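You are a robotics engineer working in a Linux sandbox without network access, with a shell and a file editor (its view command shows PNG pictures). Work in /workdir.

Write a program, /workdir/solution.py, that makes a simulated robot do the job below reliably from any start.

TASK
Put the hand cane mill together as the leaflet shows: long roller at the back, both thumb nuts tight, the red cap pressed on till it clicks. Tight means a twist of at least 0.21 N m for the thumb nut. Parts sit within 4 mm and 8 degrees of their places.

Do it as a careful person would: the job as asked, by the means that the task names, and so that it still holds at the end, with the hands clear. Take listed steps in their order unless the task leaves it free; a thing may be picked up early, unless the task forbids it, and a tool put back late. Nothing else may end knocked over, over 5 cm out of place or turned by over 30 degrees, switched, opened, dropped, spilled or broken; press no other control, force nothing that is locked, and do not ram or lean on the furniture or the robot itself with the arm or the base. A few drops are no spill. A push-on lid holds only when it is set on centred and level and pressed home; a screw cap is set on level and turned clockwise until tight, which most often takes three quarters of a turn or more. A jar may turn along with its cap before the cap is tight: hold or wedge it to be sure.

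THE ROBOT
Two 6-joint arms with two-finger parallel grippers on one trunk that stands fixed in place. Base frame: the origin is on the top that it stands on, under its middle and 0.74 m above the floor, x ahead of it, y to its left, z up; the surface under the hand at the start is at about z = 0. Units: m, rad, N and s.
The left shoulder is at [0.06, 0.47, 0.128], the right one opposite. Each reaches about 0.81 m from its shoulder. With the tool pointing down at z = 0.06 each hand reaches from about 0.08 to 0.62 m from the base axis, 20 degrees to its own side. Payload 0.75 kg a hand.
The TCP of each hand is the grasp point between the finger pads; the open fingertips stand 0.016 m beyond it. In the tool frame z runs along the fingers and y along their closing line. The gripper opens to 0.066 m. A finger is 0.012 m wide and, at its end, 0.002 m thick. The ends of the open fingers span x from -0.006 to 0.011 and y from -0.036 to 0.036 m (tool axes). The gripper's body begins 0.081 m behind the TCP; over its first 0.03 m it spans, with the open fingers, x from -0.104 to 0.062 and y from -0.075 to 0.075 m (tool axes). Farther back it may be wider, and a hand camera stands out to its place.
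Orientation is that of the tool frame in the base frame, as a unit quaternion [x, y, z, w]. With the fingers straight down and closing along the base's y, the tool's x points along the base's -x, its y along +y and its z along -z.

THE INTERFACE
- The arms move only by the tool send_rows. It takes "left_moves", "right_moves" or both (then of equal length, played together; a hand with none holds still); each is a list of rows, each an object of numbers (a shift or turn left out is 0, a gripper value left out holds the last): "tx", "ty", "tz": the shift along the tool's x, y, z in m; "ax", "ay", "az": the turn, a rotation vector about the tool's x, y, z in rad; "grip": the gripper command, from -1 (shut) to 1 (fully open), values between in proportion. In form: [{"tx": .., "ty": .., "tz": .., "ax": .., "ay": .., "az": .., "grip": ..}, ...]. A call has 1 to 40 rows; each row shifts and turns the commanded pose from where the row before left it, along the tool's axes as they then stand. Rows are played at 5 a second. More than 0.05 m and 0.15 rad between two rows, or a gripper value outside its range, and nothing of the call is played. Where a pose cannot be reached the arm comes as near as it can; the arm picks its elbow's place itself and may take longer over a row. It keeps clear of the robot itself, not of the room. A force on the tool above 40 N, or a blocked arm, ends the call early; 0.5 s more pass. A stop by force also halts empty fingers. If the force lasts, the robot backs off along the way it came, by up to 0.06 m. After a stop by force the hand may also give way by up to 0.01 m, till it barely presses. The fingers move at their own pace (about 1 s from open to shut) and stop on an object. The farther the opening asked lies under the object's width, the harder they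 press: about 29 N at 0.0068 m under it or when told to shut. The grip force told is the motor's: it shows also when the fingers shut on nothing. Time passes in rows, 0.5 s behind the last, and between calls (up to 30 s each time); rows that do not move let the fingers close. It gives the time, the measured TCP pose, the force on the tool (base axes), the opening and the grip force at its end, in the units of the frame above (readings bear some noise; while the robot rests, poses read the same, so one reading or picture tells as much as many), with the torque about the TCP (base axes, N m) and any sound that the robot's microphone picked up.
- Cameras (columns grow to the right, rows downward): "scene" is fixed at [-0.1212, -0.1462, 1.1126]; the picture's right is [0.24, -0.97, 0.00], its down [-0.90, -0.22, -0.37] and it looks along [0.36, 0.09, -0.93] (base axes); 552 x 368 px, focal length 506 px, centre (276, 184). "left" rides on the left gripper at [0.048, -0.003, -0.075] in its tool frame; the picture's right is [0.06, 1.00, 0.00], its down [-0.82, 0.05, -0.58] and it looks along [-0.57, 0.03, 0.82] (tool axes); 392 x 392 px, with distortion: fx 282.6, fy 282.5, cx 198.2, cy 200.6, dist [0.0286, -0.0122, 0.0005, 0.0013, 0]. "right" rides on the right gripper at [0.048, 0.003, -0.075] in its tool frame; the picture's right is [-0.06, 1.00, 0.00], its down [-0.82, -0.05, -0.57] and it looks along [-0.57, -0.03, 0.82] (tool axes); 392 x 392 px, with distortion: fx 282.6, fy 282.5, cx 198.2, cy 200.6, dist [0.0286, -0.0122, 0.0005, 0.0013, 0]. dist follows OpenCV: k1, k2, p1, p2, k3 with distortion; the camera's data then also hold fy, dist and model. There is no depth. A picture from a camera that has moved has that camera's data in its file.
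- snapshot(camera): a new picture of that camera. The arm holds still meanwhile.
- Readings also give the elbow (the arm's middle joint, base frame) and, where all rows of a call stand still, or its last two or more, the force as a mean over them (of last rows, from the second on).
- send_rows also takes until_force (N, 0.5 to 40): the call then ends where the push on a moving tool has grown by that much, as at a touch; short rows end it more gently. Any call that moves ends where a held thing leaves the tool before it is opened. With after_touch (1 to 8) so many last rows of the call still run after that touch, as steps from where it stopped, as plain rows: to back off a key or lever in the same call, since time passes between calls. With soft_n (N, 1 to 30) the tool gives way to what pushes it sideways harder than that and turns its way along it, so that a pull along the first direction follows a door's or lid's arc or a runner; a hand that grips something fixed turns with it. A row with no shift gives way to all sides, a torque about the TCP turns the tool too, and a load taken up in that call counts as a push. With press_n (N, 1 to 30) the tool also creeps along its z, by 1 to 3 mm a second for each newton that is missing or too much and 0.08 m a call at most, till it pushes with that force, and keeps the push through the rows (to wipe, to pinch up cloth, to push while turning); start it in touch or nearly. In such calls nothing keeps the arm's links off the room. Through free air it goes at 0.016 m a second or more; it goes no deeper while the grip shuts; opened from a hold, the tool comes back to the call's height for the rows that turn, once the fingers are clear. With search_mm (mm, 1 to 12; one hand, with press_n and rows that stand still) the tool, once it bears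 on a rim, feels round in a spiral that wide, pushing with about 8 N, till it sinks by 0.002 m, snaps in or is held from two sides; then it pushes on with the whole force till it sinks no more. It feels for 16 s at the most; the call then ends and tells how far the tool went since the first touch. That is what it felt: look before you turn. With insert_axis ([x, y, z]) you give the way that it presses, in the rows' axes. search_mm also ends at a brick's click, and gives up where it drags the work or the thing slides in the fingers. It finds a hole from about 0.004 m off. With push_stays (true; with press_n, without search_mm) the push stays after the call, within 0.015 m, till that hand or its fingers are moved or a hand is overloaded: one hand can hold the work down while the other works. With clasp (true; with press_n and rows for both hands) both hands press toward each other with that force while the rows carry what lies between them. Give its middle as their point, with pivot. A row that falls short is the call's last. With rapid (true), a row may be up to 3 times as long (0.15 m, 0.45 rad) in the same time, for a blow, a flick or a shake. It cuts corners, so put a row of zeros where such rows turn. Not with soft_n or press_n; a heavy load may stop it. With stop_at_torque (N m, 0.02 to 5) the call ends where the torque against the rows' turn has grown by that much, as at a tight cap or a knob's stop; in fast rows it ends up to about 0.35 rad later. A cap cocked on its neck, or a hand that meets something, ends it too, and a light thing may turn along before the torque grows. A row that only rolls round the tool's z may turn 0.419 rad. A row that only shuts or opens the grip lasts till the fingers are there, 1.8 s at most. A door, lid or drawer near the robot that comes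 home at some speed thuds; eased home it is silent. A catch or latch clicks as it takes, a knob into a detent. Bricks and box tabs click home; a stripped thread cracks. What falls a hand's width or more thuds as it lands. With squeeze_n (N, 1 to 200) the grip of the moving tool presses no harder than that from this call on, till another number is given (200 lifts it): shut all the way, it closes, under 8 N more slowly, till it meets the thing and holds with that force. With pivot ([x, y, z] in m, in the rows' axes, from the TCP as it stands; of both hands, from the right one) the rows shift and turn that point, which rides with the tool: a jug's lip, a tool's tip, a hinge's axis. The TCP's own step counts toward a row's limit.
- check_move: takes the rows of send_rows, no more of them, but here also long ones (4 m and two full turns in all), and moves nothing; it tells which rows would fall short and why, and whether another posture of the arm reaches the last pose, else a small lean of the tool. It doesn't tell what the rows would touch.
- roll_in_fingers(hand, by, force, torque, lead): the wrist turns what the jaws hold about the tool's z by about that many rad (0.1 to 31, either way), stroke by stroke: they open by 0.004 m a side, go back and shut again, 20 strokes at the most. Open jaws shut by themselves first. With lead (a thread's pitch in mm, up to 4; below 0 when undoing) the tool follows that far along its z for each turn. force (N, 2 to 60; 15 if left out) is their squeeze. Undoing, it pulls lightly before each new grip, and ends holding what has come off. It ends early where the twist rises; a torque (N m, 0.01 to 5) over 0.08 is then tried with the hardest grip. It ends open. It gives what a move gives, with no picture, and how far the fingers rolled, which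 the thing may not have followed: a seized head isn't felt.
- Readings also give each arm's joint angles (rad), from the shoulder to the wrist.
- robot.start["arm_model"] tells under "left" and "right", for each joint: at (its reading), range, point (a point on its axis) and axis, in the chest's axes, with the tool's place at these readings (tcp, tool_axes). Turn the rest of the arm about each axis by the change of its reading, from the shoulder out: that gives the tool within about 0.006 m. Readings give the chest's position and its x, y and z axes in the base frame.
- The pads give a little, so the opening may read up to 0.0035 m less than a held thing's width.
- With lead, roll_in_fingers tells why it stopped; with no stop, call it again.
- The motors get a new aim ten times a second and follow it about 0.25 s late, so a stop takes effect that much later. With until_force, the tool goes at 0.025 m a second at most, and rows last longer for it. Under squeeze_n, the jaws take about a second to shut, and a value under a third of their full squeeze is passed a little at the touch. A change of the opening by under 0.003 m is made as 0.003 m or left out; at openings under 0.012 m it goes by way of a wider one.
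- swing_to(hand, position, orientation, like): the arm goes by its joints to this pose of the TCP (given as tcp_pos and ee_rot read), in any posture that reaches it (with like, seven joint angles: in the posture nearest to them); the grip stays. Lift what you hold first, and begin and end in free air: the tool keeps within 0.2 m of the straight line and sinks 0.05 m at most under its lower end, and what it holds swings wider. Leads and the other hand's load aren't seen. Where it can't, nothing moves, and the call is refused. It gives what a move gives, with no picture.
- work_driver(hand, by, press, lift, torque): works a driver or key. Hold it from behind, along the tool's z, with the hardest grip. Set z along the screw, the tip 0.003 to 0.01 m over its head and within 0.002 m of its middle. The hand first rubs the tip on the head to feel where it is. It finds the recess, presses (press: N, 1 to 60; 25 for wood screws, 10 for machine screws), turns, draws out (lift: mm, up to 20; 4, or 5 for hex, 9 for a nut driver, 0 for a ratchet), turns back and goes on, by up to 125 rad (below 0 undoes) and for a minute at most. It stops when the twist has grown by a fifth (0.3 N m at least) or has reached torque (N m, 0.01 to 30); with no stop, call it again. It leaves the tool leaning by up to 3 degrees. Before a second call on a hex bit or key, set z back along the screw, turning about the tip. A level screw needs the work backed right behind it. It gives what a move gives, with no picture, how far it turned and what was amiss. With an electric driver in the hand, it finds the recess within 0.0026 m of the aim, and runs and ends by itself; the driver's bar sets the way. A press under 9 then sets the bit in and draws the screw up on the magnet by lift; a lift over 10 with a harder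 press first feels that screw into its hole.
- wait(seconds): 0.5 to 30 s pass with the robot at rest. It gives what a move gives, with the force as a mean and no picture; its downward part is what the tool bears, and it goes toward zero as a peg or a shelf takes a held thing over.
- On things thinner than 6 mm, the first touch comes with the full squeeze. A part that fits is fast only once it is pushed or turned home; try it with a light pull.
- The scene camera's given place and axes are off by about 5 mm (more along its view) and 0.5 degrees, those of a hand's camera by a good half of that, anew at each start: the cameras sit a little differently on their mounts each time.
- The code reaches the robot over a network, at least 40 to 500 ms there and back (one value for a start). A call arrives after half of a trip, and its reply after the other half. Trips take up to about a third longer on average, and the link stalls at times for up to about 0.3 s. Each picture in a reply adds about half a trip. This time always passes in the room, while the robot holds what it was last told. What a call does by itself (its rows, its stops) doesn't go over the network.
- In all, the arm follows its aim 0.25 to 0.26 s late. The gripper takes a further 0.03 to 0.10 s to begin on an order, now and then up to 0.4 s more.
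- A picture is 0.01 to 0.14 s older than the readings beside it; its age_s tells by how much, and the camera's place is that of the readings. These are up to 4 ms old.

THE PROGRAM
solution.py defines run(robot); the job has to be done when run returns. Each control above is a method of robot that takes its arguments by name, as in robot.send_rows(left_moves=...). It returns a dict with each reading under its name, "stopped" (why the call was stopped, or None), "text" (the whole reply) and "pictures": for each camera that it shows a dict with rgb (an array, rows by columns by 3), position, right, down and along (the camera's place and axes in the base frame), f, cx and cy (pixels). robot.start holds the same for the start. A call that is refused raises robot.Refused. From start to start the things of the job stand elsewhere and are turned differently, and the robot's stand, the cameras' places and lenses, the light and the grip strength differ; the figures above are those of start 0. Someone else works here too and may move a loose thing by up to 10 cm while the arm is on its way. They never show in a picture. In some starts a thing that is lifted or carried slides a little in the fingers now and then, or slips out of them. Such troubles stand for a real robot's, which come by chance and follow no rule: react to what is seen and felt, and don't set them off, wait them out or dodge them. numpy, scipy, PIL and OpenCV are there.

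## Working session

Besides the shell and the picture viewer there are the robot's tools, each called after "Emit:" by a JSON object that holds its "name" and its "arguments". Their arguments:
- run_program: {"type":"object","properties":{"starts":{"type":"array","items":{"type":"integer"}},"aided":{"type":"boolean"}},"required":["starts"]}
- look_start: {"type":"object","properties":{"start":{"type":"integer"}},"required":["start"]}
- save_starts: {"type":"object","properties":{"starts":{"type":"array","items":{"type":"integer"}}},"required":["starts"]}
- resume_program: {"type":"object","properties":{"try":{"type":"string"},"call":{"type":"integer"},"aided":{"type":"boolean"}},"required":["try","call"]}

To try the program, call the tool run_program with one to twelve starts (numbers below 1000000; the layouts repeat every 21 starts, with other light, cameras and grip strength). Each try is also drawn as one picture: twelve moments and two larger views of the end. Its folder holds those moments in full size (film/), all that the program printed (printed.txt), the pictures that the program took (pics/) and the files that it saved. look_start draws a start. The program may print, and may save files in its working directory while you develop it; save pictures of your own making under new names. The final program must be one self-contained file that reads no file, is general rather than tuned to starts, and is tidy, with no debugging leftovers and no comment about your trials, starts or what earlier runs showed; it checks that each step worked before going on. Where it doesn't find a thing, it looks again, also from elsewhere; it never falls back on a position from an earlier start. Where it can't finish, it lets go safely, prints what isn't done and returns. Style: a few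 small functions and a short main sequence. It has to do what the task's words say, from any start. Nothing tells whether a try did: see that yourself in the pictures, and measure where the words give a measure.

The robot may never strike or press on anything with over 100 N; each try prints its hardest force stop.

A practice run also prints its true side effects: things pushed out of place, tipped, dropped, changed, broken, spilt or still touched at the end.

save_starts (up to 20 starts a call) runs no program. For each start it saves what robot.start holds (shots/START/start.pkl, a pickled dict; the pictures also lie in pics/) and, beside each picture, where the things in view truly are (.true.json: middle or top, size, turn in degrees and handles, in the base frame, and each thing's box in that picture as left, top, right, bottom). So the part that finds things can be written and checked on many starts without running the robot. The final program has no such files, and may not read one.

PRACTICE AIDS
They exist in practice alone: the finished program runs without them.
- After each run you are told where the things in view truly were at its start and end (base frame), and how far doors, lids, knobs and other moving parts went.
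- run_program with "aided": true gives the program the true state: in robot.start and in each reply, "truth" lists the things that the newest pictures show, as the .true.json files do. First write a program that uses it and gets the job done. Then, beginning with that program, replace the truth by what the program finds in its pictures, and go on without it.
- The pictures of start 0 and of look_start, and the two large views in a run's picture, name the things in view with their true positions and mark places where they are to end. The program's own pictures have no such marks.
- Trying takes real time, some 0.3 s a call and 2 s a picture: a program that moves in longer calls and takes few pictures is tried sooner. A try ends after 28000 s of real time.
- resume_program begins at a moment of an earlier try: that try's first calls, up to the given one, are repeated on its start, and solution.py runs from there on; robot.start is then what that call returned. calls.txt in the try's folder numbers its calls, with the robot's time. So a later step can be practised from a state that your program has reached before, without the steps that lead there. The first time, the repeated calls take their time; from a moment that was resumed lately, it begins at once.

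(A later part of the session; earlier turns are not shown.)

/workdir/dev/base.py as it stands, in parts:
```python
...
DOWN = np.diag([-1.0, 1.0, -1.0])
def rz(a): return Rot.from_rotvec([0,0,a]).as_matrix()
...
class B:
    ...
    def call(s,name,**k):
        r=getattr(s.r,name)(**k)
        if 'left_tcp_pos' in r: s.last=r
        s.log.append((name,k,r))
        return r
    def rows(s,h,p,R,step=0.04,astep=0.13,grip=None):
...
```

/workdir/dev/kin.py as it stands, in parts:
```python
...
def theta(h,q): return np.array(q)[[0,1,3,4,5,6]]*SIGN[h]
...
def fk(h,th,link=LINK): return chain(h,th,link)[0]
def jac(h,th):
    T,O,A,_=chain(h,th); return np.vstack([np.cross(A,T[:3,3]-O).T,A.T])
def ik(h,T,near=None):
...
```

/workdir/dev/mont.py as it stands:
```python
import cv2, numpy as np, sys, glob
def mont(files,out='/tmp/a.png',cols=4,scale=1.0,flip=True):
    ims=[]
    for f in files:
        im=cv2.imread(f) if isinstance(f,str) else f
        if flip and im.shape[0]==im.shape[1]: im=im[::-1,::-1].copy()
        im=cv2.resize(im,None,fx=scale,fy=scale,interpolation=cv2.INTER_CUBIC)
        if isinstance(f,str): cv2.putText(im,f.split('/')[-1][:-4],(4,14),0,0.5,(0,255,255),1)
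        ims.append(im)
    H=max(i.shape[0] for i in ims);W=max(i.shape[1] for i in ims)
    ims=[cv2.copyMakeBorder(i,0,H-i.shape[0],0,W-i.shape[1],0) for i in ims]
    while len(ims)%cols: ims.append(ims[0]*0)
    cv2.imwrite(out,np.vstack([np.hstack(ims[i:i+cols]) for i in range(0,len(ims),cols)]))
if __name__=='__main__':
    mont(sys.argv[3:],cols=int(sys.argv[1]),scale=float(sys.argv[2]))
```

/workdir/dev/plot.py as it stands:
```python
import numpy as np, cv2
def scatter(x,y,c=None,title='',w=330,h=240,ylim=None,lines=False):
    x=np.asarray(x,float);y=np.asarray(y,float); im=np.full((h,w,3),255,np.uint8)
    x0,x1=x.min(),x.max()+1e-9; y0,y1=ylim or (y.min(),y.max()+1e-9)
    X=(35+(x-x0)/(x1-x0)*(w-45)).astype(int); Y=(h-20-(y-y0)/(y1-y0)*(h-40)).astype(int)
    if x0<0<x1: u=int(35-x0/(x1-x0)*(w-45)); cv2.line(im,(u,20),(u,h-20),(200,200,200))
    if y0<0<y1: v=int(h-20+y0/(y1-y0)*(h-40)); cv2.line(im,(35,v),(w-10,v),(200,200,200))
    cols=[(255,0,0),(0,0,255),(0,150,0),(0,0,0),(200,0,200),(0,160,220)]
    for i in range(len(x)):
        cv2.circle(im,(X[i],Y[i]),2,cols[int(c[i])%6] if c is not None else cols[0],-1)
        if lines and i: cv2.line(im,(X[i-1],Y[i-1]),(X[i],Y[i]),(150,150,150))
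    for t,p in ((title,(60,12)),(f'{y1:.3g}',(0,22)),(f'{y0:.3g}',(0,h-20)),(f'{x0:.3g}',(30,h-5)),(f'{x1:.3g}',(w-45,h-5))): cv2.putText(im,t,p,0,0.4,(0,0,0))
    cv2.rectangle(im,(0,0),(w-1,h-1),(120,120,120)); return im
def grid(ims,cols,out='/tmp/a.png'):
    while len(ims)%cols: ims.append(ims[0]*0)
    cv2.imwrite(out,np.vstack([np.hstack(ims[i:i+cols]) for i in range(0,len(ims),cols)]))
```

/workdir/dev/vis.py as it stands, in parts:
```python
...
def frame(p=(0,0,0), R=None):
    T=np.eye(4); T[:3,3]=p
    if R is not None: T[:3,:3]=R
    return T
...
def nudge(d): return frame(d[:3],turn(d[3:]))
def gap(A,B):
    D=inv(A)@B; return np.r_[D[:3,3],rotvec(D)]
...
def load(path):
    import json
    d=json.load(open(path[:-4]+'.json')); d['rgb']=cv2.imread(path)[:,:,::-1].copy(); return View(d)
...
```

View /tmp/a.png

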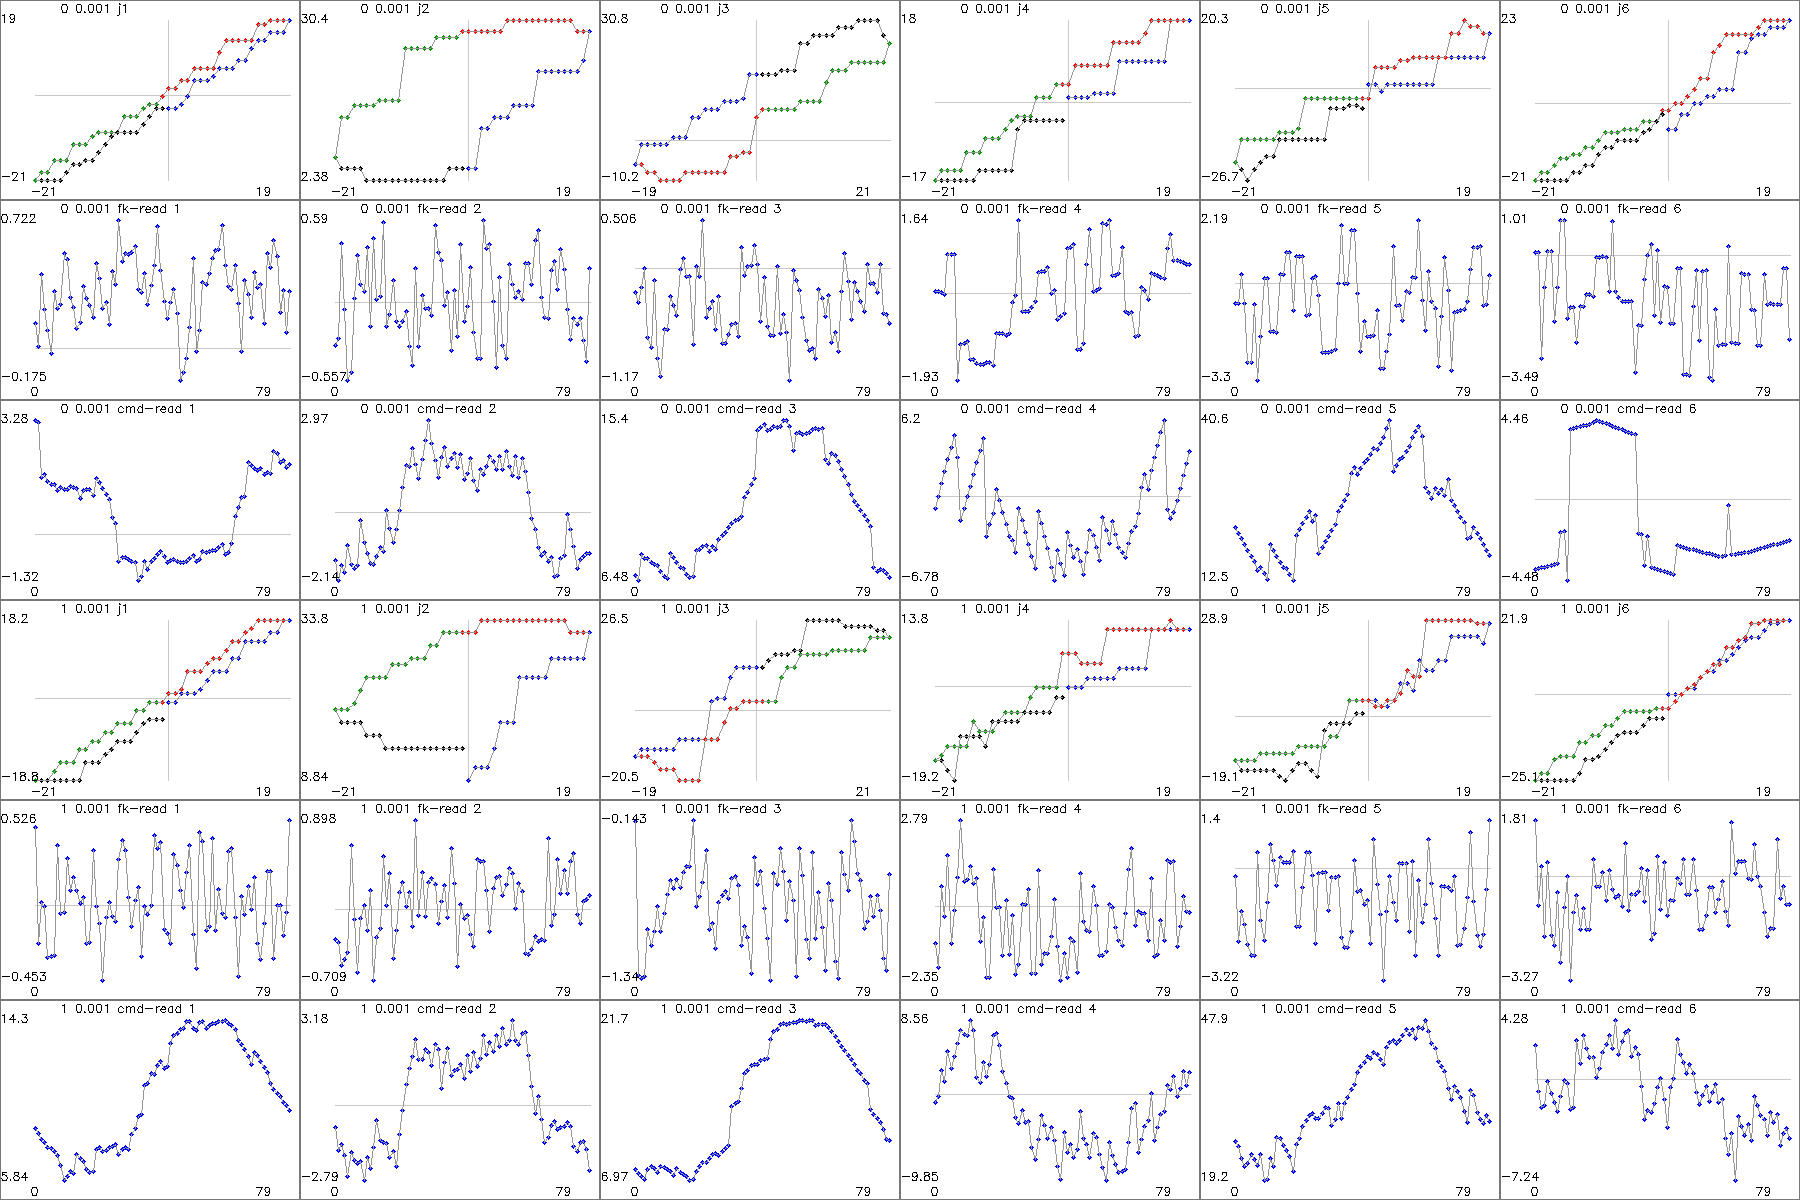

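```bash
cd /workdir/dev && cat > an12.py <<'EOF'
from kin import *
import pickle
from plot import *
np.set_printoptions(precision=1,suppress=True,linewidth=200)
D=pickle.load(open('../runs/008_start2/data.pkl','rb')); h='left'; ims=[]
for tag in ('0 0.001','0 0.004','0 back'):
    d=[x for x in D if x[0]==tag]; C=np.array([x[1] for x in d])
    Q=np.array([theta(h,x[2][h+'_joint angles']) for x in d])
    tau=np.array([-jac(h,q).T@np.r_[x[2][h+'_contact_force'],x[2][h+'_torque']] for q,x in zip(Q,d)])
    for j in range(6): ims.append(scatter((C-Q)[:,j]*1000,tau[:,j],np.arange(len(d))*4//len(d),tag+f' tau{j+1} vs off',w=300,h=200))
    if tag=='0 0.001':
        for j in range(6): ims.append(scatter(np.arange(len(d)),tau[:,j],np.arange(len(d))*4//len(d),tag+f' tau{j+1}',w=300,h=200,lines=True))
        for j in range(6): ims.append(scatter(np.arange(len(d)),(C-Q)[:,j]*1000,np.arange(len(d))*4//len(d),tag+f' off{j+1}',w=300,h=200,lines=True))
grid(ims,6)
EOF
python3 an12.py
```

```text
(no output)
```

View /tmp/a.png

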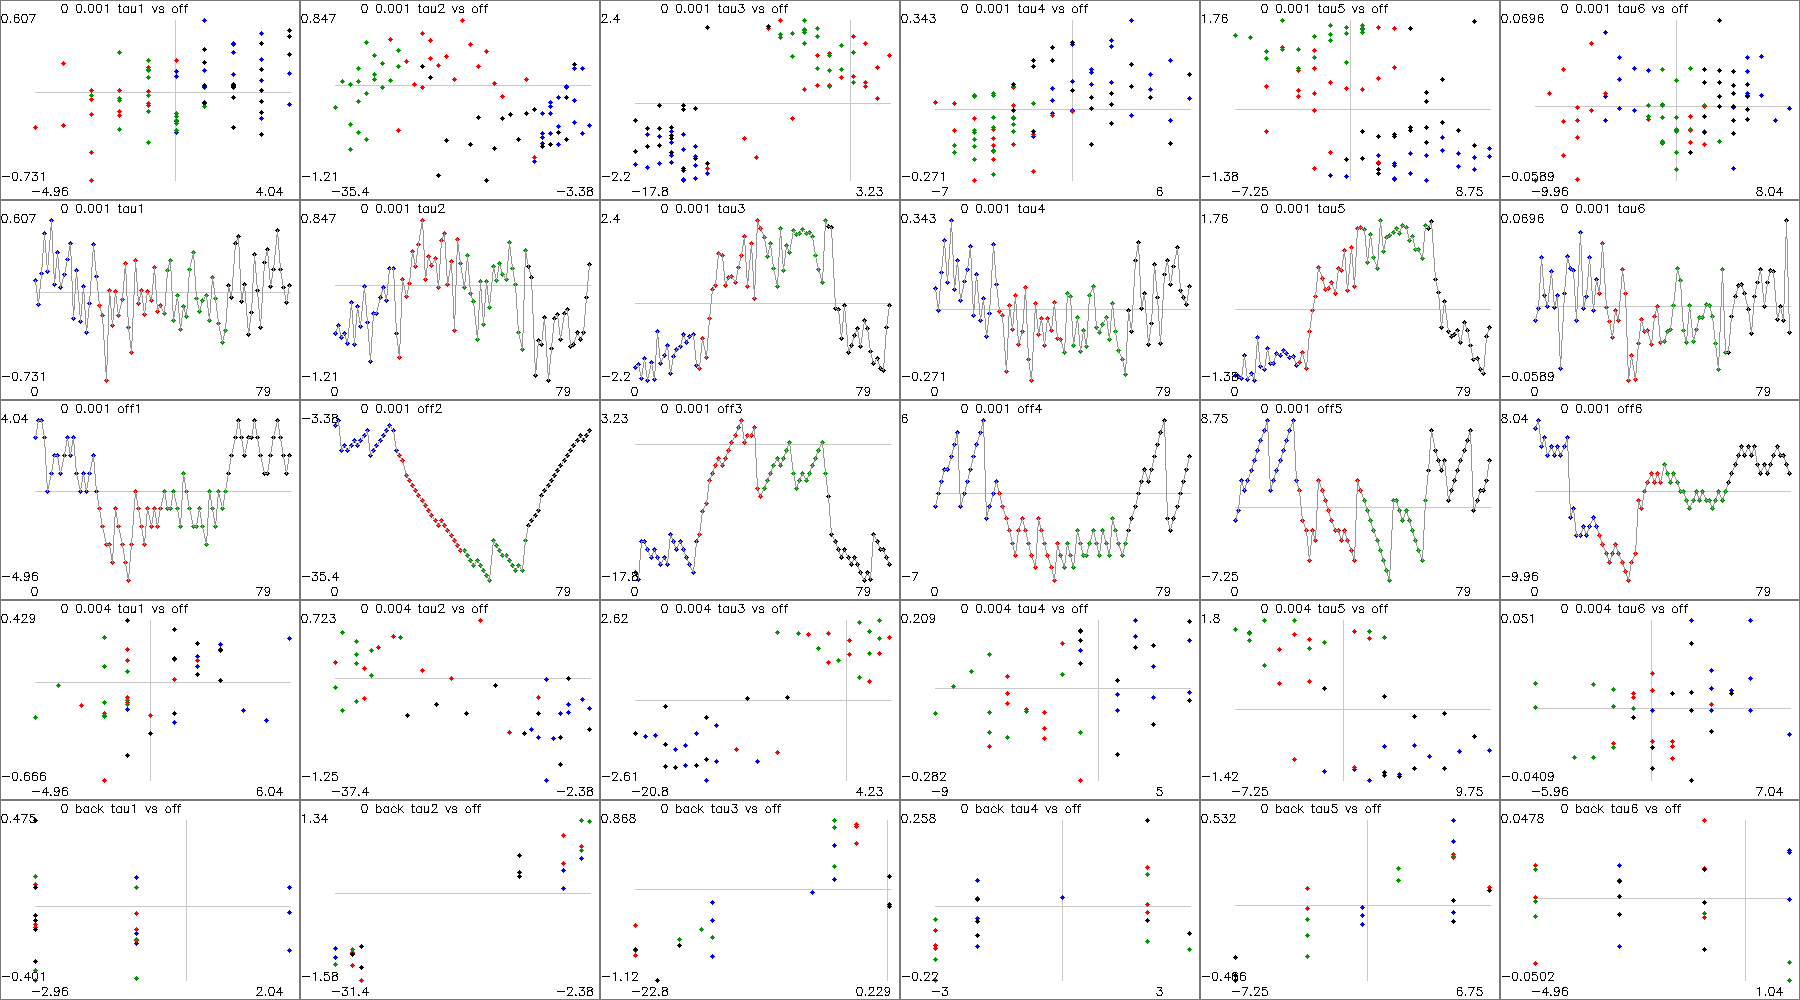

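```bash
cd /workdir && cat > solution.py <<'EOF'
import sys; sys.path.insert(0,'/workdir/dev')
from base import *
from kin import frame,turn,gap,inv,ik,fk,theta,rotvec,nudge
def run(robot):
    b=B(robot); cmd={}; data=[]
    def swing(h,T):
        b.call('swing_to',hand=h,position=list(map(float,T[:3,3])),orientation=list(map(float,Rot.from_matrix(T[:3,:3]).as_quat()))); cmd[h]=T
    def go(h,Ts,tag=''):
        A=cmd[h]; rows=[]
        for N in Ts:
            rows.append(dict(zip(('tx','ty','tz','ax','ay','az'),map(float,gap(A,N))))); A=N
        r=b.call('send_rows',**{h+'_moves':rows}); cmd[h]=A
        data.append((tag,A,{k:v for k,v in r.items() if k.startswith(h)}))
    swing('right',frame([0.3,-0.47,0.3],DOWN))
    h='left'
    T=frame([0.25,0.05,0.2],rz(-1.15)@DOWN)
    swing(h,T); th=ik(h,T)
    for name,d,n in (('j1',np.array([.0004,0,0,0,0,0]),30),('j5',np.array([0,0,0,0,.001,0]),25),('j2',np.array([0,.0005,0,0,0,0]),30)):
      for w in (0,0.03,0.1):
        go(h,[fk(h,th-d*60),fk(h,th-d*30),fk(h,th)])
        for i in range(n):
            T=fk(h,th+d*(i+1))
            go(h,[T@nudge([0,0,0,0,0,w]),T] if w else [T],f'{name} {w}')
    pickle.dump(data,open('data.pkl','wb'))
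EOF
cat > dev/an13.py <<'EOF'
from kin import *
import pickle,sys
from plot import *
D=pickle.load(open(f'../runs/{sys.argv[1]}/data.pkl','rb')); h='left'; ims=[]
for tag in list(dict.fromkeys(x[0] for x in D if x[0])):
    d=[x for x in D if x[0]==tag]
    R=[frame(x[2][h+'_tcp_pos'],Rot.from_quat(x[2][h+'_ee_rot']).as_matrix()) for x in d]
    E=np.array([gap(x[1],T) for x,T in zip(d,R)])*1000
    for j in range(6): ims.append(scatter(np.arange(len(d)),E[:,j],None,tag+f' cmd-read {j+1}',w=280,h=150,lines=True))
grid(ims,6)
EOF
```

```text
(no output)
```

Emit:
{"name": "run_program", "arguments": {"starts": [2]}}

```text
start 2: the program ran to its end; ended at 284 s after 266 calls; force stops 0; side effects: none; picture: runs/009_start2/film.png
truly, at the start (base frame, m): mill foot middle [0.266, 0.056, 0.061], turned -94.0 degrees; bush middle [0.398, -0.049, 0.011], turned -22.0 degrees; long roller middle [0.47, 0.342, 0.07], turned 164.0 degrees; drive gear middle [0.277, -0.279, 0.012], turned 80.0 degrees; bush middle [0.287, 0.333, 0.011], turned -63.0 degrees; short roller middle [0.554, 0.37, 0.052], turned 95.0 degrees; gear middle [0.033, -0.114, 0.008], turned 13.0 degrees; bush middle [0.173, 0.396, 0.011], turned -124.0 degrees; short roller middle [0.219, 0.252, 0.052], turned -6.0 degrees; gear middle [0.257, -0.467, 0.008], turned -113.0 degrees; spacer middle [0.139, 0.164, 0.034], turned 12.0 degrees; spacer middle [0.236, 0.304, 0.034], turned 5.0 degrees; strainer cup middle [0.427, 0.075, 0.015], turned 86.0 degrees; bearing plate middle [0.391, -0.329, 0.018], turned -94.0 degrees; crank middle [0.249, -0.343, 0.032], turned 176.0 degrees; thumb nut middle [0.349, -0.157, 0.008], turned -8.0 degrees
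truly, at the end (base frame, m): mill foot middle [0.266, 0.056, 0.061], turned -94.0 degrees; bush middle [0.398, -0.049, 0.011], turned -22.0 degrees; long roller middle [0.47, 0.342, 0.07], turned 164.0 degrees; drive gear middle [0.277, -0.279, 0.012], turned 80.0 degrees; bush middle [0.287, 0.333, 0.011], turned -63.0 degrees; short roller middle [0.554, 0.37, 0.052], turned 95.0 degrees; gear middle [0.033, -0.114, 0.008], turned 13.0 degrees; bush middle [0.173, 0.396, 0.011], turned -124.0 degrees; short roller middle [0.219, 0.252, 0.052], turned -6.0 degrees; gear middle [0.257, -0.467, 0.008], turned -113.0 degrees; spacer middle [0.139, 0.164, 0.034], turned 12.0 degrees; spacer middle [0.236, 0.304, 0.034], turned 5.0 degrees; strainer cup middle [0.427, 0.075, 0.015], turned 86.0 degrees; bearing plate middle [0.391, -0.329, 0.018], turned -94.0 degrees; crank middle [0.249, -0.343, 0.032], turned 176.0 degrees; thumb nut middle [0.349, -0.157, 0.008], turned -8.0 degrees
```

```bash
cd /workdir/dev && python3 an13.py 009_start2
```

```text
(no output)
```

View /tmp/a.png

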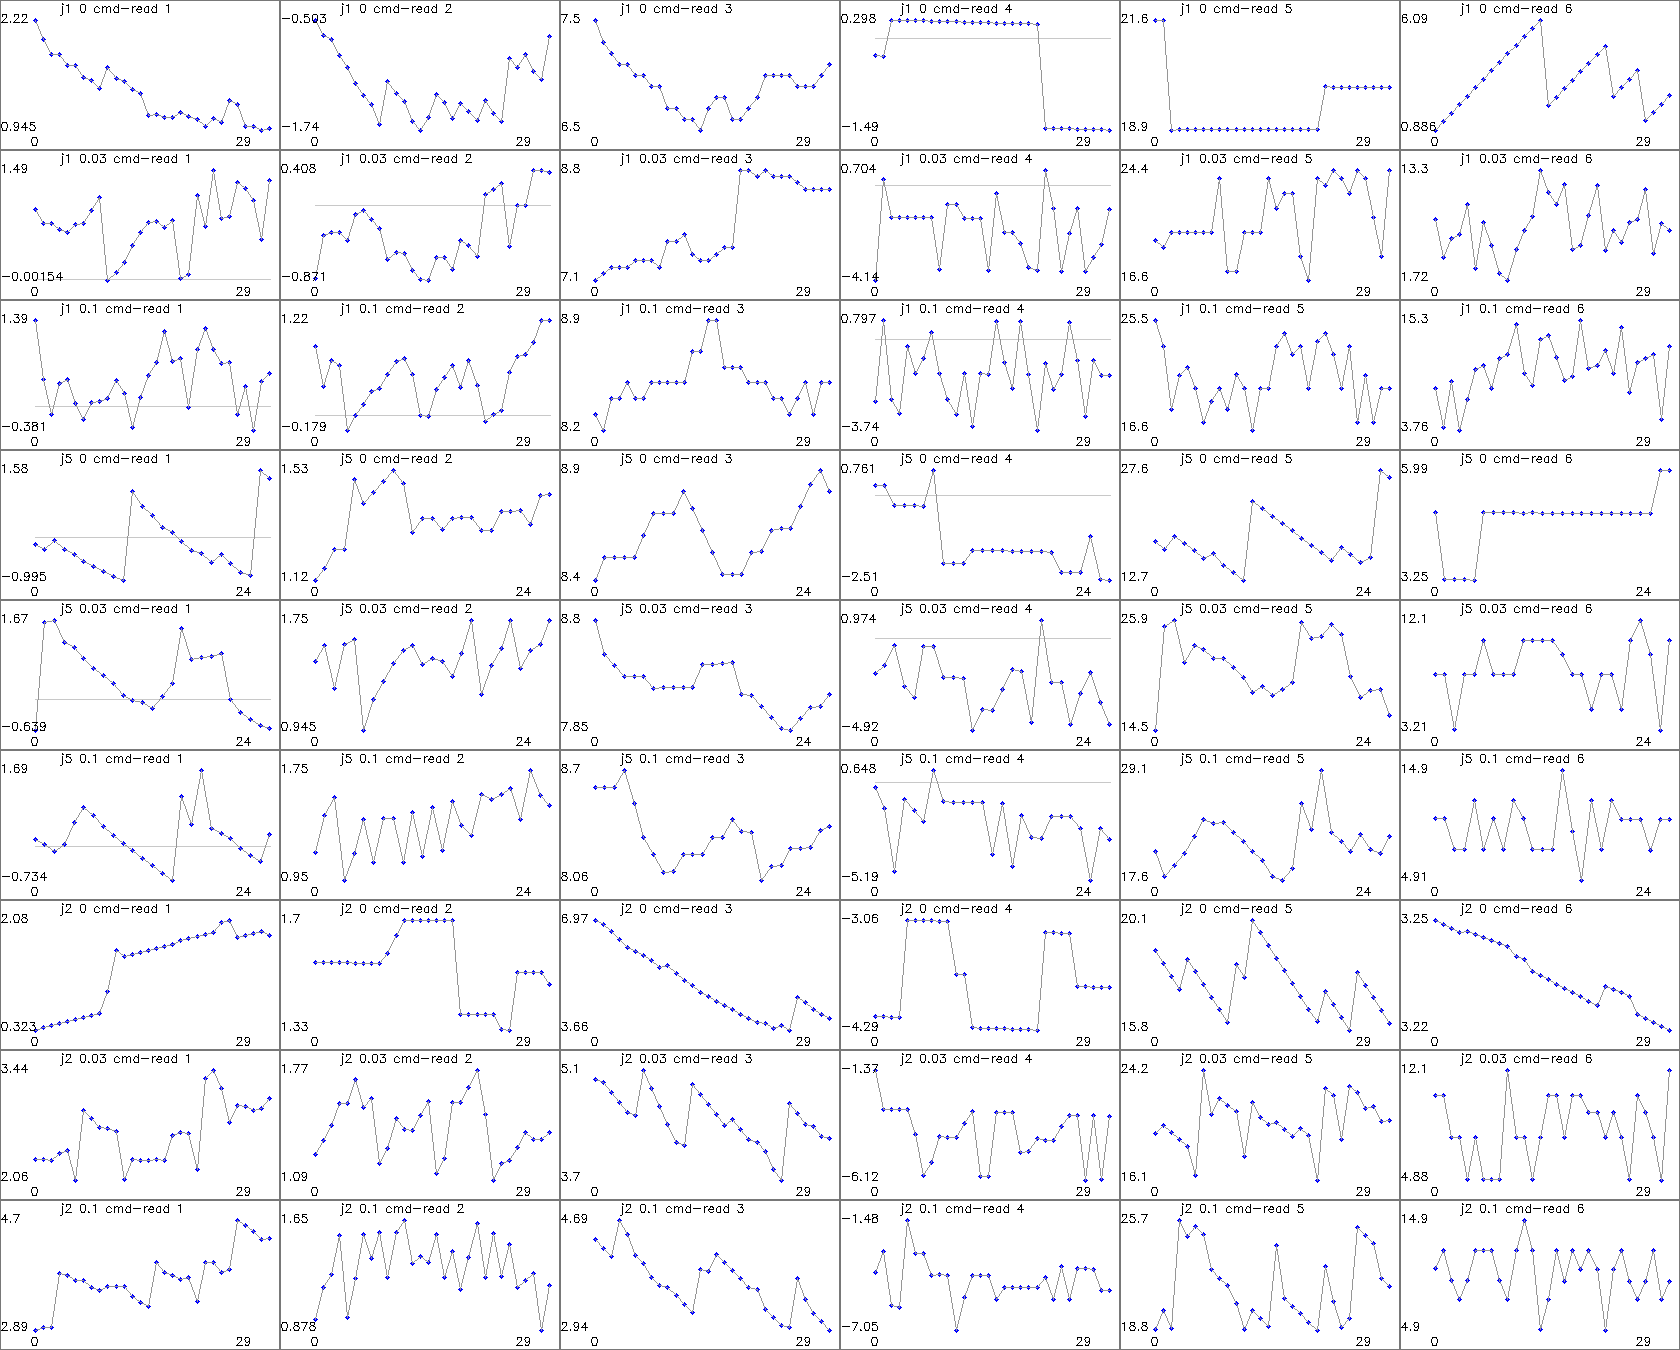

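```bash
cd /workdir && ls runs/007_start0/pics/*.png | tr '\n' ' '; P=runs/007_start0/pics; python3 dev/mont.py 4 1.15 $(ls $P/*left.png | sed -n '3,6p;9,11p')
```

```text
runs/007_start0/pics/000_left.png runs/007_start0/pics/000_right.png runs/007_start0/pics/000_scene.png runs/007_start0/pics/004_left.png runs/007_start0/pics/007_left.png runs/007_start0/pics/009_left.png runs/007_start0/pics/011_left.png runs/007_start0/pics/013_left.png runs/007_start0/pics/016_left.png runs/007_start0/pics/018_left.png runs/007_start0/pics/152_right.png runs/007_start0/pics/154_right.png runs/007_start0/pics/156_right.png runs/007_start0/pics/158_right.png runs/007_start0/pics/160_right.png runs/007_start0/pics/162_right.png runs/007_start0/pics/164_right.png runs/007_start0/pics/290_left.png runs/007_start0/pics/293_left.png runs/007_start0/pics/296_left.png 
```

View /tmp/a.png

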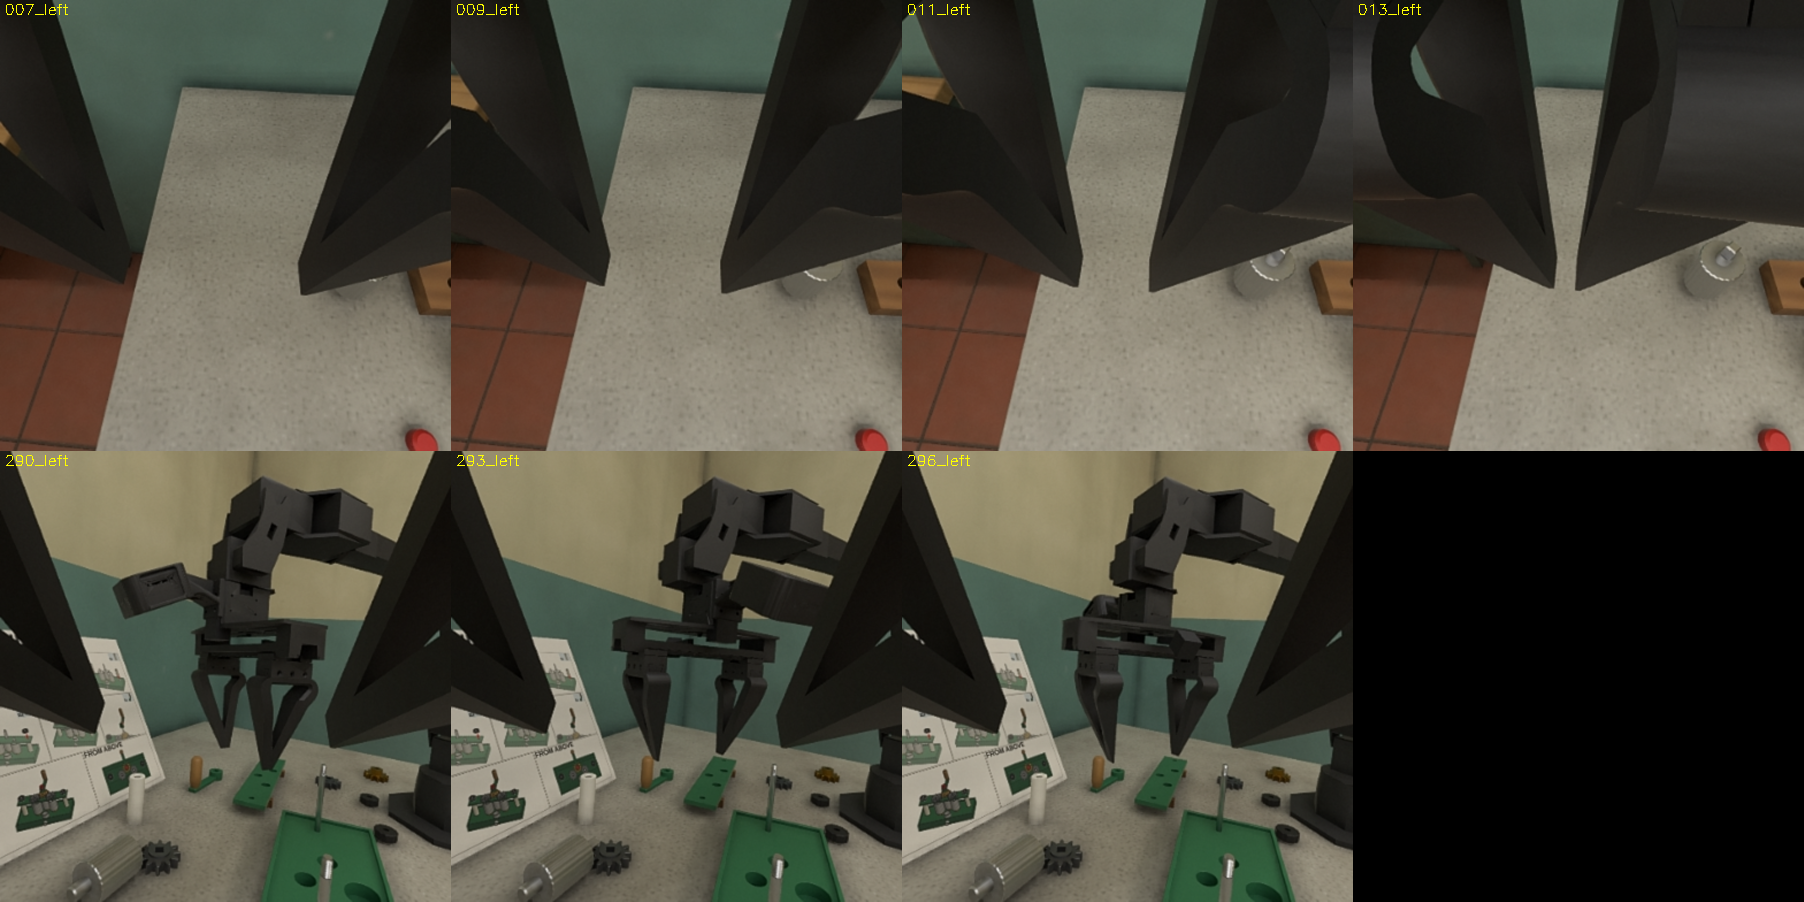

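```bash
mkdir -p /workdir/src && cd /workdir/src && cat > a_geometry.py <<'EOF'
"""Puts the hand cane mill together. Lengths are in mm, angles in rad, poses are 4 x 4 matrices."""
import itertools
from collections import namedtuple

import cv2
import numpy as np
from scipy.optimize import least_squares
from scipy.spatial import ConvexHull
from scipy.spatial.transform import Rotation

DEG = np.pi / 180
norm = np.linalg.norm


class Trouble(Exception):
    """A step did not go as planned."""


# ---------------------------------------------------------------- poses

def frame(shift=(0, 0, 0), turn=(0, 0, 0)):
    pose = np.eye(4)
    pose[:3, :3] = cv2.Rodrigues(np.array(turn, float))[0]
    pose[:3, 3] = shift
    return pose


def spin(angle, at=(0, 0, 0)):
    return frame(at, (0, 0, angle))


def above(pose, height):
    return frame((0, 0, height)) @ pose


def inv(pose):
    back = np.eye(4)
    back[:3, :3] = pose[:3, :3].T
    back[:3, 3] = -pose[:3, 3] @ pose[:3, :3]
    return back


def apply(pose, points):
    return np.asarray(points) @ pose[:3, :3].T + pose[:3, 3]


def nudge(step):
    return frame(step[:3], step[3:])


def gap(a, b):
    """The shift and turn, in a's axes, that lead from pose a to pose b."""
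    step = inv(a) @ b
    return np.r_[step[:3, 3], Rotation.from_matrix(step[:3, :3]).as_rotvec()]


def wrap(angle, period=2 * np.pi):
    return (angle + period / 2) % period - period / 2


def yaw_of(pose):
    return np.arctan2(pose[1, 0] - pose[0, 1], pose[0, 0] + pose[1, 1])


def tilt_of(pose):
    return np.arccos(np.clip(pose[2, 2], -1, 1))


def unit(vectors):
    return vectors / (norm(vectors, axis=-1, keepdims=True) + 1e-12)


def tool_axes(heading, lean):
    """Fingers down, leaning toward the heading, closing across it; the camera is on the rear side."""
    return spin(heading) @ frame(turn=(0, np.pi - lean, 0))
EOF
cat > b_shapes.py <<'EOF'


# ---------------------------------------------------------------- shapes

ANY, DARK, LIGHT, GREEN, BRASS, RED, UNSEEN = range(7)
COLOUR_STEPS = np.array([[0, 0, 0], [-.58, -.58, -.58], [.58, .58, .58], [-1, 1.2, -.2], [.8, .4, -1.2],
                         [1.2, -.8, -.4]], np.float32)


class Solid:
    """A convex body. Its cue tells how its colour differs from what lies behind it."""

    def __init__(self, points, cue=ANY):
        self.points, self.cue = np.array(points, float), cue
        hull = ConvexHull(self.points)
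        self.planes = np.unique(hull.equations.round(5), axis=0)
        faces, edges = hull.equations[:, :3], []
        for i, k in itertools.product(range(len(faces)), range(3)):
            j = hull.neighbors[i, k]
            if j > i and faces[i] @ faces[j] < 0.9999:
                a, b = self.points[np.delete(hull.simplices[i], k)]
                forward = np.cross(faces[i], faces[j]) @ (b - a) > 0
                edges.append([a, b, faces[i], faces[j]] if forward else [b, a, faces[i], faces[j]])
        self.edges = np.array(edges)

    def contour(self, eye):
        """The edges that bound the body as seen from the eye, all running the same way round."""
        front = ((eye - self.edges[:, :1]) * self.edges[:, 2:]).sum(2) > 0
        return np.concatenate([self.edges[front[:, 0] & ~front[:, 1], :2],
                               self.edges[front[:, 1] & ~front[:, 0], 1::-1]])

    def hides(self, eye, points, pad):
        rate = (points - eye) @ self.planes[:, :3].T + 1e-9
        cross = (pad - self.planes @ np.r_[eye, 1]) / rate
        return np.where(rate < 0, cross, 0).max(1).clip(0) < np.where(rate > 0, cross, 1).min(1).clip(None, 1)

    def distance(self, points):
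        return (points @ self.planes[:, :3].T + self.planes[:, 3]).max(1)


class Shape:
    """Solids, and marks on them: closed lines such as the mouths of holes."""

    def __init__(self, *solids, marks=()):
        self.solids, self.marks = solids, marks
        self.points = np.vstack([solid.points for solid in solids])
        self.middle = (self.points.min(0) + self.points.max(0)) / 2
        self.radius = norm(self.points - self.middle, axis=1).max()
        self.height = self.points[:, 2].max()

    def hides(self, eye, points, pad):
        return np.any([solid.hides(eye, points, pad) for solid in self.solids], 0)

    def distance(self, points):
        return np.min([solid.distance(points) for solid in self.solids], 0)

    def outline(self, eye, step):
        """Points on the edges that show from the eye, with their directions and cues."""
        lines = [(solid.contour(eye), solid.cue) for solid in self.solids if solid.cue != UNSEEN]
        solid_count = sum(len(ends) for ends, _ in lines)
        lines += [(np.stack([loop, np.roll(loop, -1, 0)], 1), cue) for loop, cue in self.marks]
        ends = np.concatenate([ends for ends, _ in lines])
        cues = np.concatenate([np.full(len(ends), cue) for ends, cue in lines])
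        run = ends[:, 1] - ends[:, 0]
        reached = np.cumsum(norm(run, axis=1))
        marks = np.arange(step / 2, reached[-1], step)
        i = np.searchsorted(reached, marks)
        along = unit(run[i])
        points = ends[i, 1] - along * (reached[i] - marks)[:, None]
        beside = points + 0.2 * unit(np.cross(points - eye, along))
        inner = (i < solid_count) & self.hides(eye, 3 * beside - 2 * eye, 0)
        shown = ~self.hides(eye, np.where((i < solid_count)[:, None], beside, points), -0.1)
        return points[shown], along[shown], np.where(inner, ANY, cues[i])[shown]


def circle(radius, z, x=0, y=0, sides=40):
    angles = np.arange(sides) * 2 * np.pi / sides
    return np.c_[x + radius * np.cos(angles), y + radius * np.sin(angles), np.full(sides, z)]


def square(side, z):
    return np.array([[1, 1, 0], [-1, 1, 0], [-1, -1, 0], [1, -1, 0]]) * side / 2 + [0, 0, z]


def rod(*rings, at=(0, 0), cue=ANY):
    """A round body through rings given as (radius, height)."""
    return Solid(np.vstack([circle(radius, z, *at) for radius, z in rings]), cue)


def box(xs, ys, zs, cue=ANY):
    return Solid(list(itertools.product(xs, ys, zs)), cue)


def finger(side, width):
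    rings = [(-1.7, 8.2, 0, 1.7, 16.1), (-14.8, 13, 3.6, 17.5, -20), (-26, 21, 6.6, 32, -50), (-16, 16, 9, 38, -81)]
    return Solid([(x, side * (width / 2 + y), z) for *sizes, z in rings
                  for x, y in itertools.product(sizes[:2], sizes[2:])], DARK)


HAND_BODY = (box((-30, 30), (-75, 75), (-108, -81)), box((30, 62), (-13, 13), (-100, -72)),
             box((-104, -30), (-23, 23), (-140, -81)), box((-30, 35), (-35, 35), (-235, -108)))
EOF
cat > c_parts.py <<'EOF'


# ---------------------------------------------------------------- the mill's parts

FLOOR = 26
BEARINGS = [(0, 22.6), (-39.85, -0.45), (39.85, -0.45)]
STUDS = [(-105, 11.1), (105, 11.1)]
CUP_SEAT = (0, -33)


def roller(top, *extra):
    return Shape(rod((6, 0), (7, 1), (7, 15)), rod((21.6, 15), (21.6, 74)), rod((7, 74), (7, 87)),
                 Solid(np.r_[square(10, 87), square(10, top)]), *extra)


def gear(hub_radius, top, cue):
    tooth = [(19, -.135), (23, -.105), (26, -.035), (26, .035), (23, .105), (19, .135)]
    teeth = [(r * np.cos(a + k * 30 * DEG), r * np.sin(a + k * 30 * DEG), 12) for k in range(12) for r, a in tooth]
    return Shape(rod((19, 0), (19, 12), cue=UNSEEN), rod((hub_radius, 12), (hub_radius, top)),
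                 marks=[(np.array(teeth), ANY), (square(10.6, top), DARK)])


SHAPES = {
    'foot': Shape(box((-134.9, 134.9), (-60.9, 60.9), (0, 26), UNSEEN),
                  *[rod((3.9, FLOOR), (3.9, 121), at=stud) for stud in STUDS],
                  marks=[(circle(11.3, FLOOR, *at), DARK) for at in BEARINGS]
                  + [(circle(17.2, FLOOR, *CUP_SEAT), DARK)]),
    'bush': Shape(rod((10.2, 0), (11, .8), (11, 14), cue=BRASS), rod((16, 14), (16, 21.9), (15.4, 22.5), cue=BRASS),
                  marks=[(circle(8.3, 22.5), DARK)]),
    'cup': Shape(rod((16, 0), (16, 30)), marks=[(circle(13, 30), DARK)]),
    'short roller': roller(104),
    'long roller': roller(129, rod((3, 129), (3, 139))),
    'spacer': Shape(rod((11, 0), (11, 69), cue=LIGHT), marks=[(circle(5, 69), DARK)]),
    'plate': Shape(box((-123, 123), (-27, 27), (0, 8), GREEN),
                   marks=[(circle(8, 8, x, y - 11.1), ANY) for x, y in BEARINGS]
                   + [(circle(4.7, 8, x, 0), ANY) for x, _ in STUDS]),
    'nut': Shape(rod((8, 0), (8, 5), cue=DARK), rod((15.6, 5), (15.6, 16), cue=DARK), marks=[(circle(4.1, 16), DARK)]),
    'gear': gear(14, 15, DARK),
    'drive gear': gear(14, 24, BRASS),
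    'crank': Shape(rod((14, 0), (14, 18), cue=GREEN), box((0, 87), (-8, 8), (0, 8), GREEN),
                   rod((7, 8), (9, 14), (9, 60), (7, 63), at=(78, 0), cue=BRASS), marks=[(square(10.6, 18), DARK)]),
    'cap': Shape(rod((10, 0), (10, 14), (7.5, 17), cue=RED)),
}
EOF
cat > d_vision.py <<'EOF'


# ---------------------------------------------------------------- fitting shapes to pictures

Fit = namedtuple('Fit', 'pose quality count')


class View:
    """A picture, the pose of its camera, and the (shape, pose) pairs that may hide things in it."""

    def __init__(self, picture, camera, screens=()):
        self.image = picture['rgb'].astype(np.float32) / 255
        self.size = np.array(self.image.shape[1::-1])
        self.focal = np.array([picture['f'], picture.get('fy', picture['f'])])
        self.centre = np.array([picture['cx'], picture['cy']]) - 0.5
        self.dist = np.array(picture.get('dist', np.zeros(5)), float)
        self.camera, self.screens = camera, list(screens)

    def pixels(self, points):
        local = apply(inv(self.camera), points)
        x, y = np.moveaxis(local[..., :2] / np.maximum(local[..., 2:], 1), -1, 0)
        r2, (k1, k2, p1, p2, _) = np.minimum(x * x + y * y, 1.5), self.dist
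        gain = 1 + k1 * r2 + k2 * r2 * r2
        return np.stack([x * gain + 2 * p1 * x * y + p2 * (r2 + 2 * x * x),
                         y * gain + 2 * p2 * x * y + p1 * (r2 + 2 * y * y)], -1) * self.focal + self.centre

    def rays(self, pixels):
        flat = cv2.undistortPoints(((np.reshape(pixels, (-1, 1, 2)) - self.centre) / self.focal), np.eye(3), self.dist)
        return unit(np.c_[flat[:, 0], np.ones(len(flat))] @ self.camera[:3, :3].T)

    def sees(self, points, screens=()):
        eye, pixels = self.camera[:3, 3], self.pixels(points)
        seen = ((pixels > 2) & (pixels < self.size - 3)).all(1) & ((points - eye) @ self.camera[:3, 2] > 20)
        for shape, pose in [*self.screens, *screens]:
            aside = norm(np.cross(unit(points - eye), apply(pose, shape.middle) - eye), axis=1)
            near = seen & (aside < shape.radius + 1)
            if near.any():
                back = inv(pose)
                seen[near] = ~shape.hides(apply(back, eye), apply(back, points[near] + 2 * unit(eye - points[near])), 0.7)
        return seen

    def edges(self, shape, pose, screens=(), spacing=3):
        """The shape's visible edge points: places, inward directions, pixels, inward pixel normals, cues."""
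        eye = self.camera[:3, 3]
        step = spacing * norm(apply(pose, shape.middle) - eye) / self.focal[0]
        points, along, cues = shape.outline(apply(inv(pose), eye), step)
        points, along = apply(pose, points), along @ pose[:3, :3].T
        seen = self.sees(points, screens)
        points, along, cues = points[seen], along[seen], cues[seen]
        pixels = self.pixels(points)
        normals = unit(self.pixels(points + 0.1 * along) - pixels)[:, ::-1] * [1, -1]
        return points, unit(np.cross(along, points - eye)), pixels, normals, cues

    def sample(self, pixels):
        pixels = pixels.astype(np.float32)
        return cv2.remap(self.image, pixels[..., 0], pixels[..., 1], cv2.INTER_LINEAR, borderMode=cv2.BORDER_REPLICATE)

    def contrast(self, pixels, normals, cues, span):
        """The colour step of the right kind at each offset along the normals."""
        line = pixels[:, None] + np.arange(-span - 2, span + 3)[:, None] * normals[:, None]
        side = (normals[:, ::-1] * [1, -1])[:, None]
        colours = sum(self.sample(line + k * side) for k in (-1, 0, 1)) / 3
        steps = (colours[:, 2:] - colours[:, :-2]) / (colours.mean((1, 2)) + 0.1)[:, None, None]
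        return np.where(cues[:, None] > 0, (steps * COLOUR_STEPS[cues][:, None]).sum(2).clip(0), norm(steps, axis=2))

    def nearest_edges(self, pixels, normals, cues, span):
        """Offsets of the likeliest edges along the normals, and weights from 0 to 1."""
        contrast = self.contrast(pixels, normals, cues, span)
        a, b, c = contrast[:, :-2], contrast[:, 1:-1], contrast[:, 2:]
        offsets = np.arange(-span, span + 1) + np.clip(0.5 * (a - c) / np.minimum(a - 2 * b + c, -1e-6), -0.5, 0.5)
        strength = b * ((b >= a) & (b > c))
        best = np.arange(len(b)), (np.sqrt(strength) * np.exp(-0.8 * (offsets / span) ** 2)).argmax(1)
        return offsets[best], np.clip((strength[best] - 0.04) / 0.1, 0, 1)


def slide(view, shape, pose, span, screens=()):
    """Shifts the pose across the picture to where its outline meets the most edges."""
    points, _, pixels, normals, cues = view.edges(shape, pose, screens, 4)
    if len(points) < 10:
        return pose
    reach = int(1.42 * span) + 1
    support = cv2.GaussianBlur(np.tanh(5 * view.contrast(pixels, normals, cues, reach)), (7, 1), 1)
    shifts = np.mgrid[-span:span + 1, -span:span + 1].reshape(2, -1).T
    columns = np.round(normals @ shifts.T).astype(int) + reach + 1
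    score = np.take_along_axis(support, columns, 1).mean(0) - 0.03 * (norm(shifts, axis=1) / span) ** 2
    was, now = view.rays([pixels.mean(0), pixels.mean(0) + shifts[score.argmax()]])
    return frame((now - was) * norm(points.mean(0) - view.camera[:3, 3])) @ pose


def fit(views, shape, guess, sigma, about=None, start=None, spans=(5, 3, 2, 2), screens=()):
    """Fits a shape's edges to the views. The guess holds within sigma (three shifts and turns of frame about)."""
    about = frame(guess[:3, 3]) if about is None else about
    grip, pose = inv(guess) @ about, guess if start is None else start
    prior = np.diag(1 / np.array(sigma, float) ** 2)
    for span in spans:
        here, rows = pose @ grip, []
        for view in views:
            points, inward, pixels, normals, cues = view.edges(shape, pose, screens)
            if len(points):
                offsets, weights = view.nearest_edges(pixels, normals, cues, span)
                gain = ((view.pixels(points + 0.1 * inward) - pixels) * normals).sum(1) / 0.1
                pull = gain[:, None] * inward @ here[:3, :3]
                rows.append(np.c_[pull, np.cross(apply(inv(here), points), pull), offsets, weights])
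        if sum(map(len, rows)) < 10:
            return Fit(pose, 0, 0)
        rows, step = np.vstack(rows), np.zeros(6)
        slopes, offsets, weights = rows[:, :6], rows[:, 6], rows[:, 7]
        for scale in np.array([0.6, 0.35, 0.25, 0.25]) * span:
            trust = 0.25 * weights / (scale + (offsets - slopes @ step) ** 2 / scale) ** 2
            step = np.linalg.solve(slopes.T @ (trust[:, None] * slopes) + prior,
                                   slopes.T @ (trust * offsets) - prior @ gap(about, here))
        pose = here @ nudge(step) @ inv(grip)
    return Fit(pose, np.mean(weights * (abs(offsets - slopes @ step) < 0.8)), len(rows))
EOF
cat > ../dev/lib.py <<'EOF'
import glob,os,sys
for f in sorted(glob.glob('/workdir/src/[a-z]_*.py')):
    exec(compile(open(f).read(),f,'exec'),globals())
import json,pickle,time
from mont import mont
np.set_printoptions(precision=2,suppress=True,linewidth=200)
def cam_of(p):
    U,_,V=np.linalg.svd(np.array([p['right'],p['down'],p['along']]).T); T=frame(np.array(p['position'])*1000); T[:3,:3]=U@V; return T
def load_pic(path):
    d=json.load(open(path[:-4]+'.json')); d['rgb']=cv2.imread(path)[:,:,::-1].copy(); return d
def load(path):
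    d=load_pic(path); return View(d,cam_of(d))
COLS=((0,255,255),(255,0,255),(255,255,0),(0,0,255),(0,255,0),(255,128,0))
def overlay(view,items,scale=2,screens=(),text='',normals=False):
    im=cv2.resize((view.image[:,:,::-1]*255).astype(np.uint8),None,fx=scale,fy=scale,interpolation=cv2.INTER_CUBIC)
    for k,(shape,pose) in enumerate(items):
        _,_,px,n,c=view.edges(shape,pose,[s for s in screens if s[0] is not shape],4)
        for (u,v),m in zip(px,n):
            p=(int((u+.5)*scale),int((v+.5)*scale)); cv2.circle(im,p,1 if scale>=2 else 0,COLS[k%6],-1)
            if normals: cv2.line(im,p,(int(p[0]+6*m[0]),int(p[1]+6*m[1])),COLS[k%6])
    if im.shape[0]==im.shape[1]: im=im[::-1,::-1].copy()
    if text: cv2.putText(im,text,(4,14),0,0.5,(0,255,255),1)
    return im
def sheet(ims,cols=4,scale=1.0,out='/tmp/a.png'): mont(ims,out,cols,scale,flip=False)
EOF
cd ../dev && cat > t1.py <<'EOF'
from lib import *
P='/workdir/runs/005_start0/pics/'
ims=[]
for f,n,pos,yaw in (('080_left','bush',(204,373,0),0),('108_left','short roller',(407,332,0),-135),('040_right','gear',(274,-500,0),49),('066_right','crank',(478,-381,0),88),('052_right','plate',(383,-403,14),-81)):
    v=load(P+f+'.png'); g=spin(yaw*DEG,pos); t=time.time()
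    s=slide(v,SHAPES[n],g,40); t1=time.time(); r=fit([v],SHAPES[n],g,[10,10,10,.03,.03,.1],start=s)
    print(n,r.quality,r.count,r.pose[:3,3],t1-t,time.time()-t1)
    ims.append(overlay(v,[(SHAPES[n],r.pose)],normals=True))
for f,yaw in (('290',1.0),('293',2.57),('296',-.57)):
    v=load(f'/workdir/runs/007_start0/pics/{f}_left.png'); H=Shape(*HAND_BODY,finger(1,66),finger(-1,66))
    g=frame((300,-70,194))@tool_axes(yaw,0); s=slide(v,Shape(finger(1,66),finger(-1,66)),g,50)
    s=fit([v],Shape(finger(1,66),finger(-1,66)),g,[10,10,10,.05,.05,.1],start=s).pose
    ims.append(overlay(v,[(H,s)]))
sheet(ims,4,0.62)
EOF
python3 t1.py
```

```text
bush 0.6337209302325582 172 [204.03 371.39   2.72] 0.02117609977722168 0.008141517639160156
short roller 0.28852641827616343 231 [407.63 332.92   2.47] 0.019605159759521484 0.010194540023803711
gear 0.6465685429753034 308 [ 268.92 -499.94   -0.49] 0.02331995964050293 0.008826017379760742
crank 0.42305072941459143 286 [ 477.05 -385.59   -5.19] 0.013457059860229492 0.010450363159179688
plate 0.6681761678332597 306 [ 378.44 -419.23   21.1 ] 0.01229548454284668 0.007941722869873047
```

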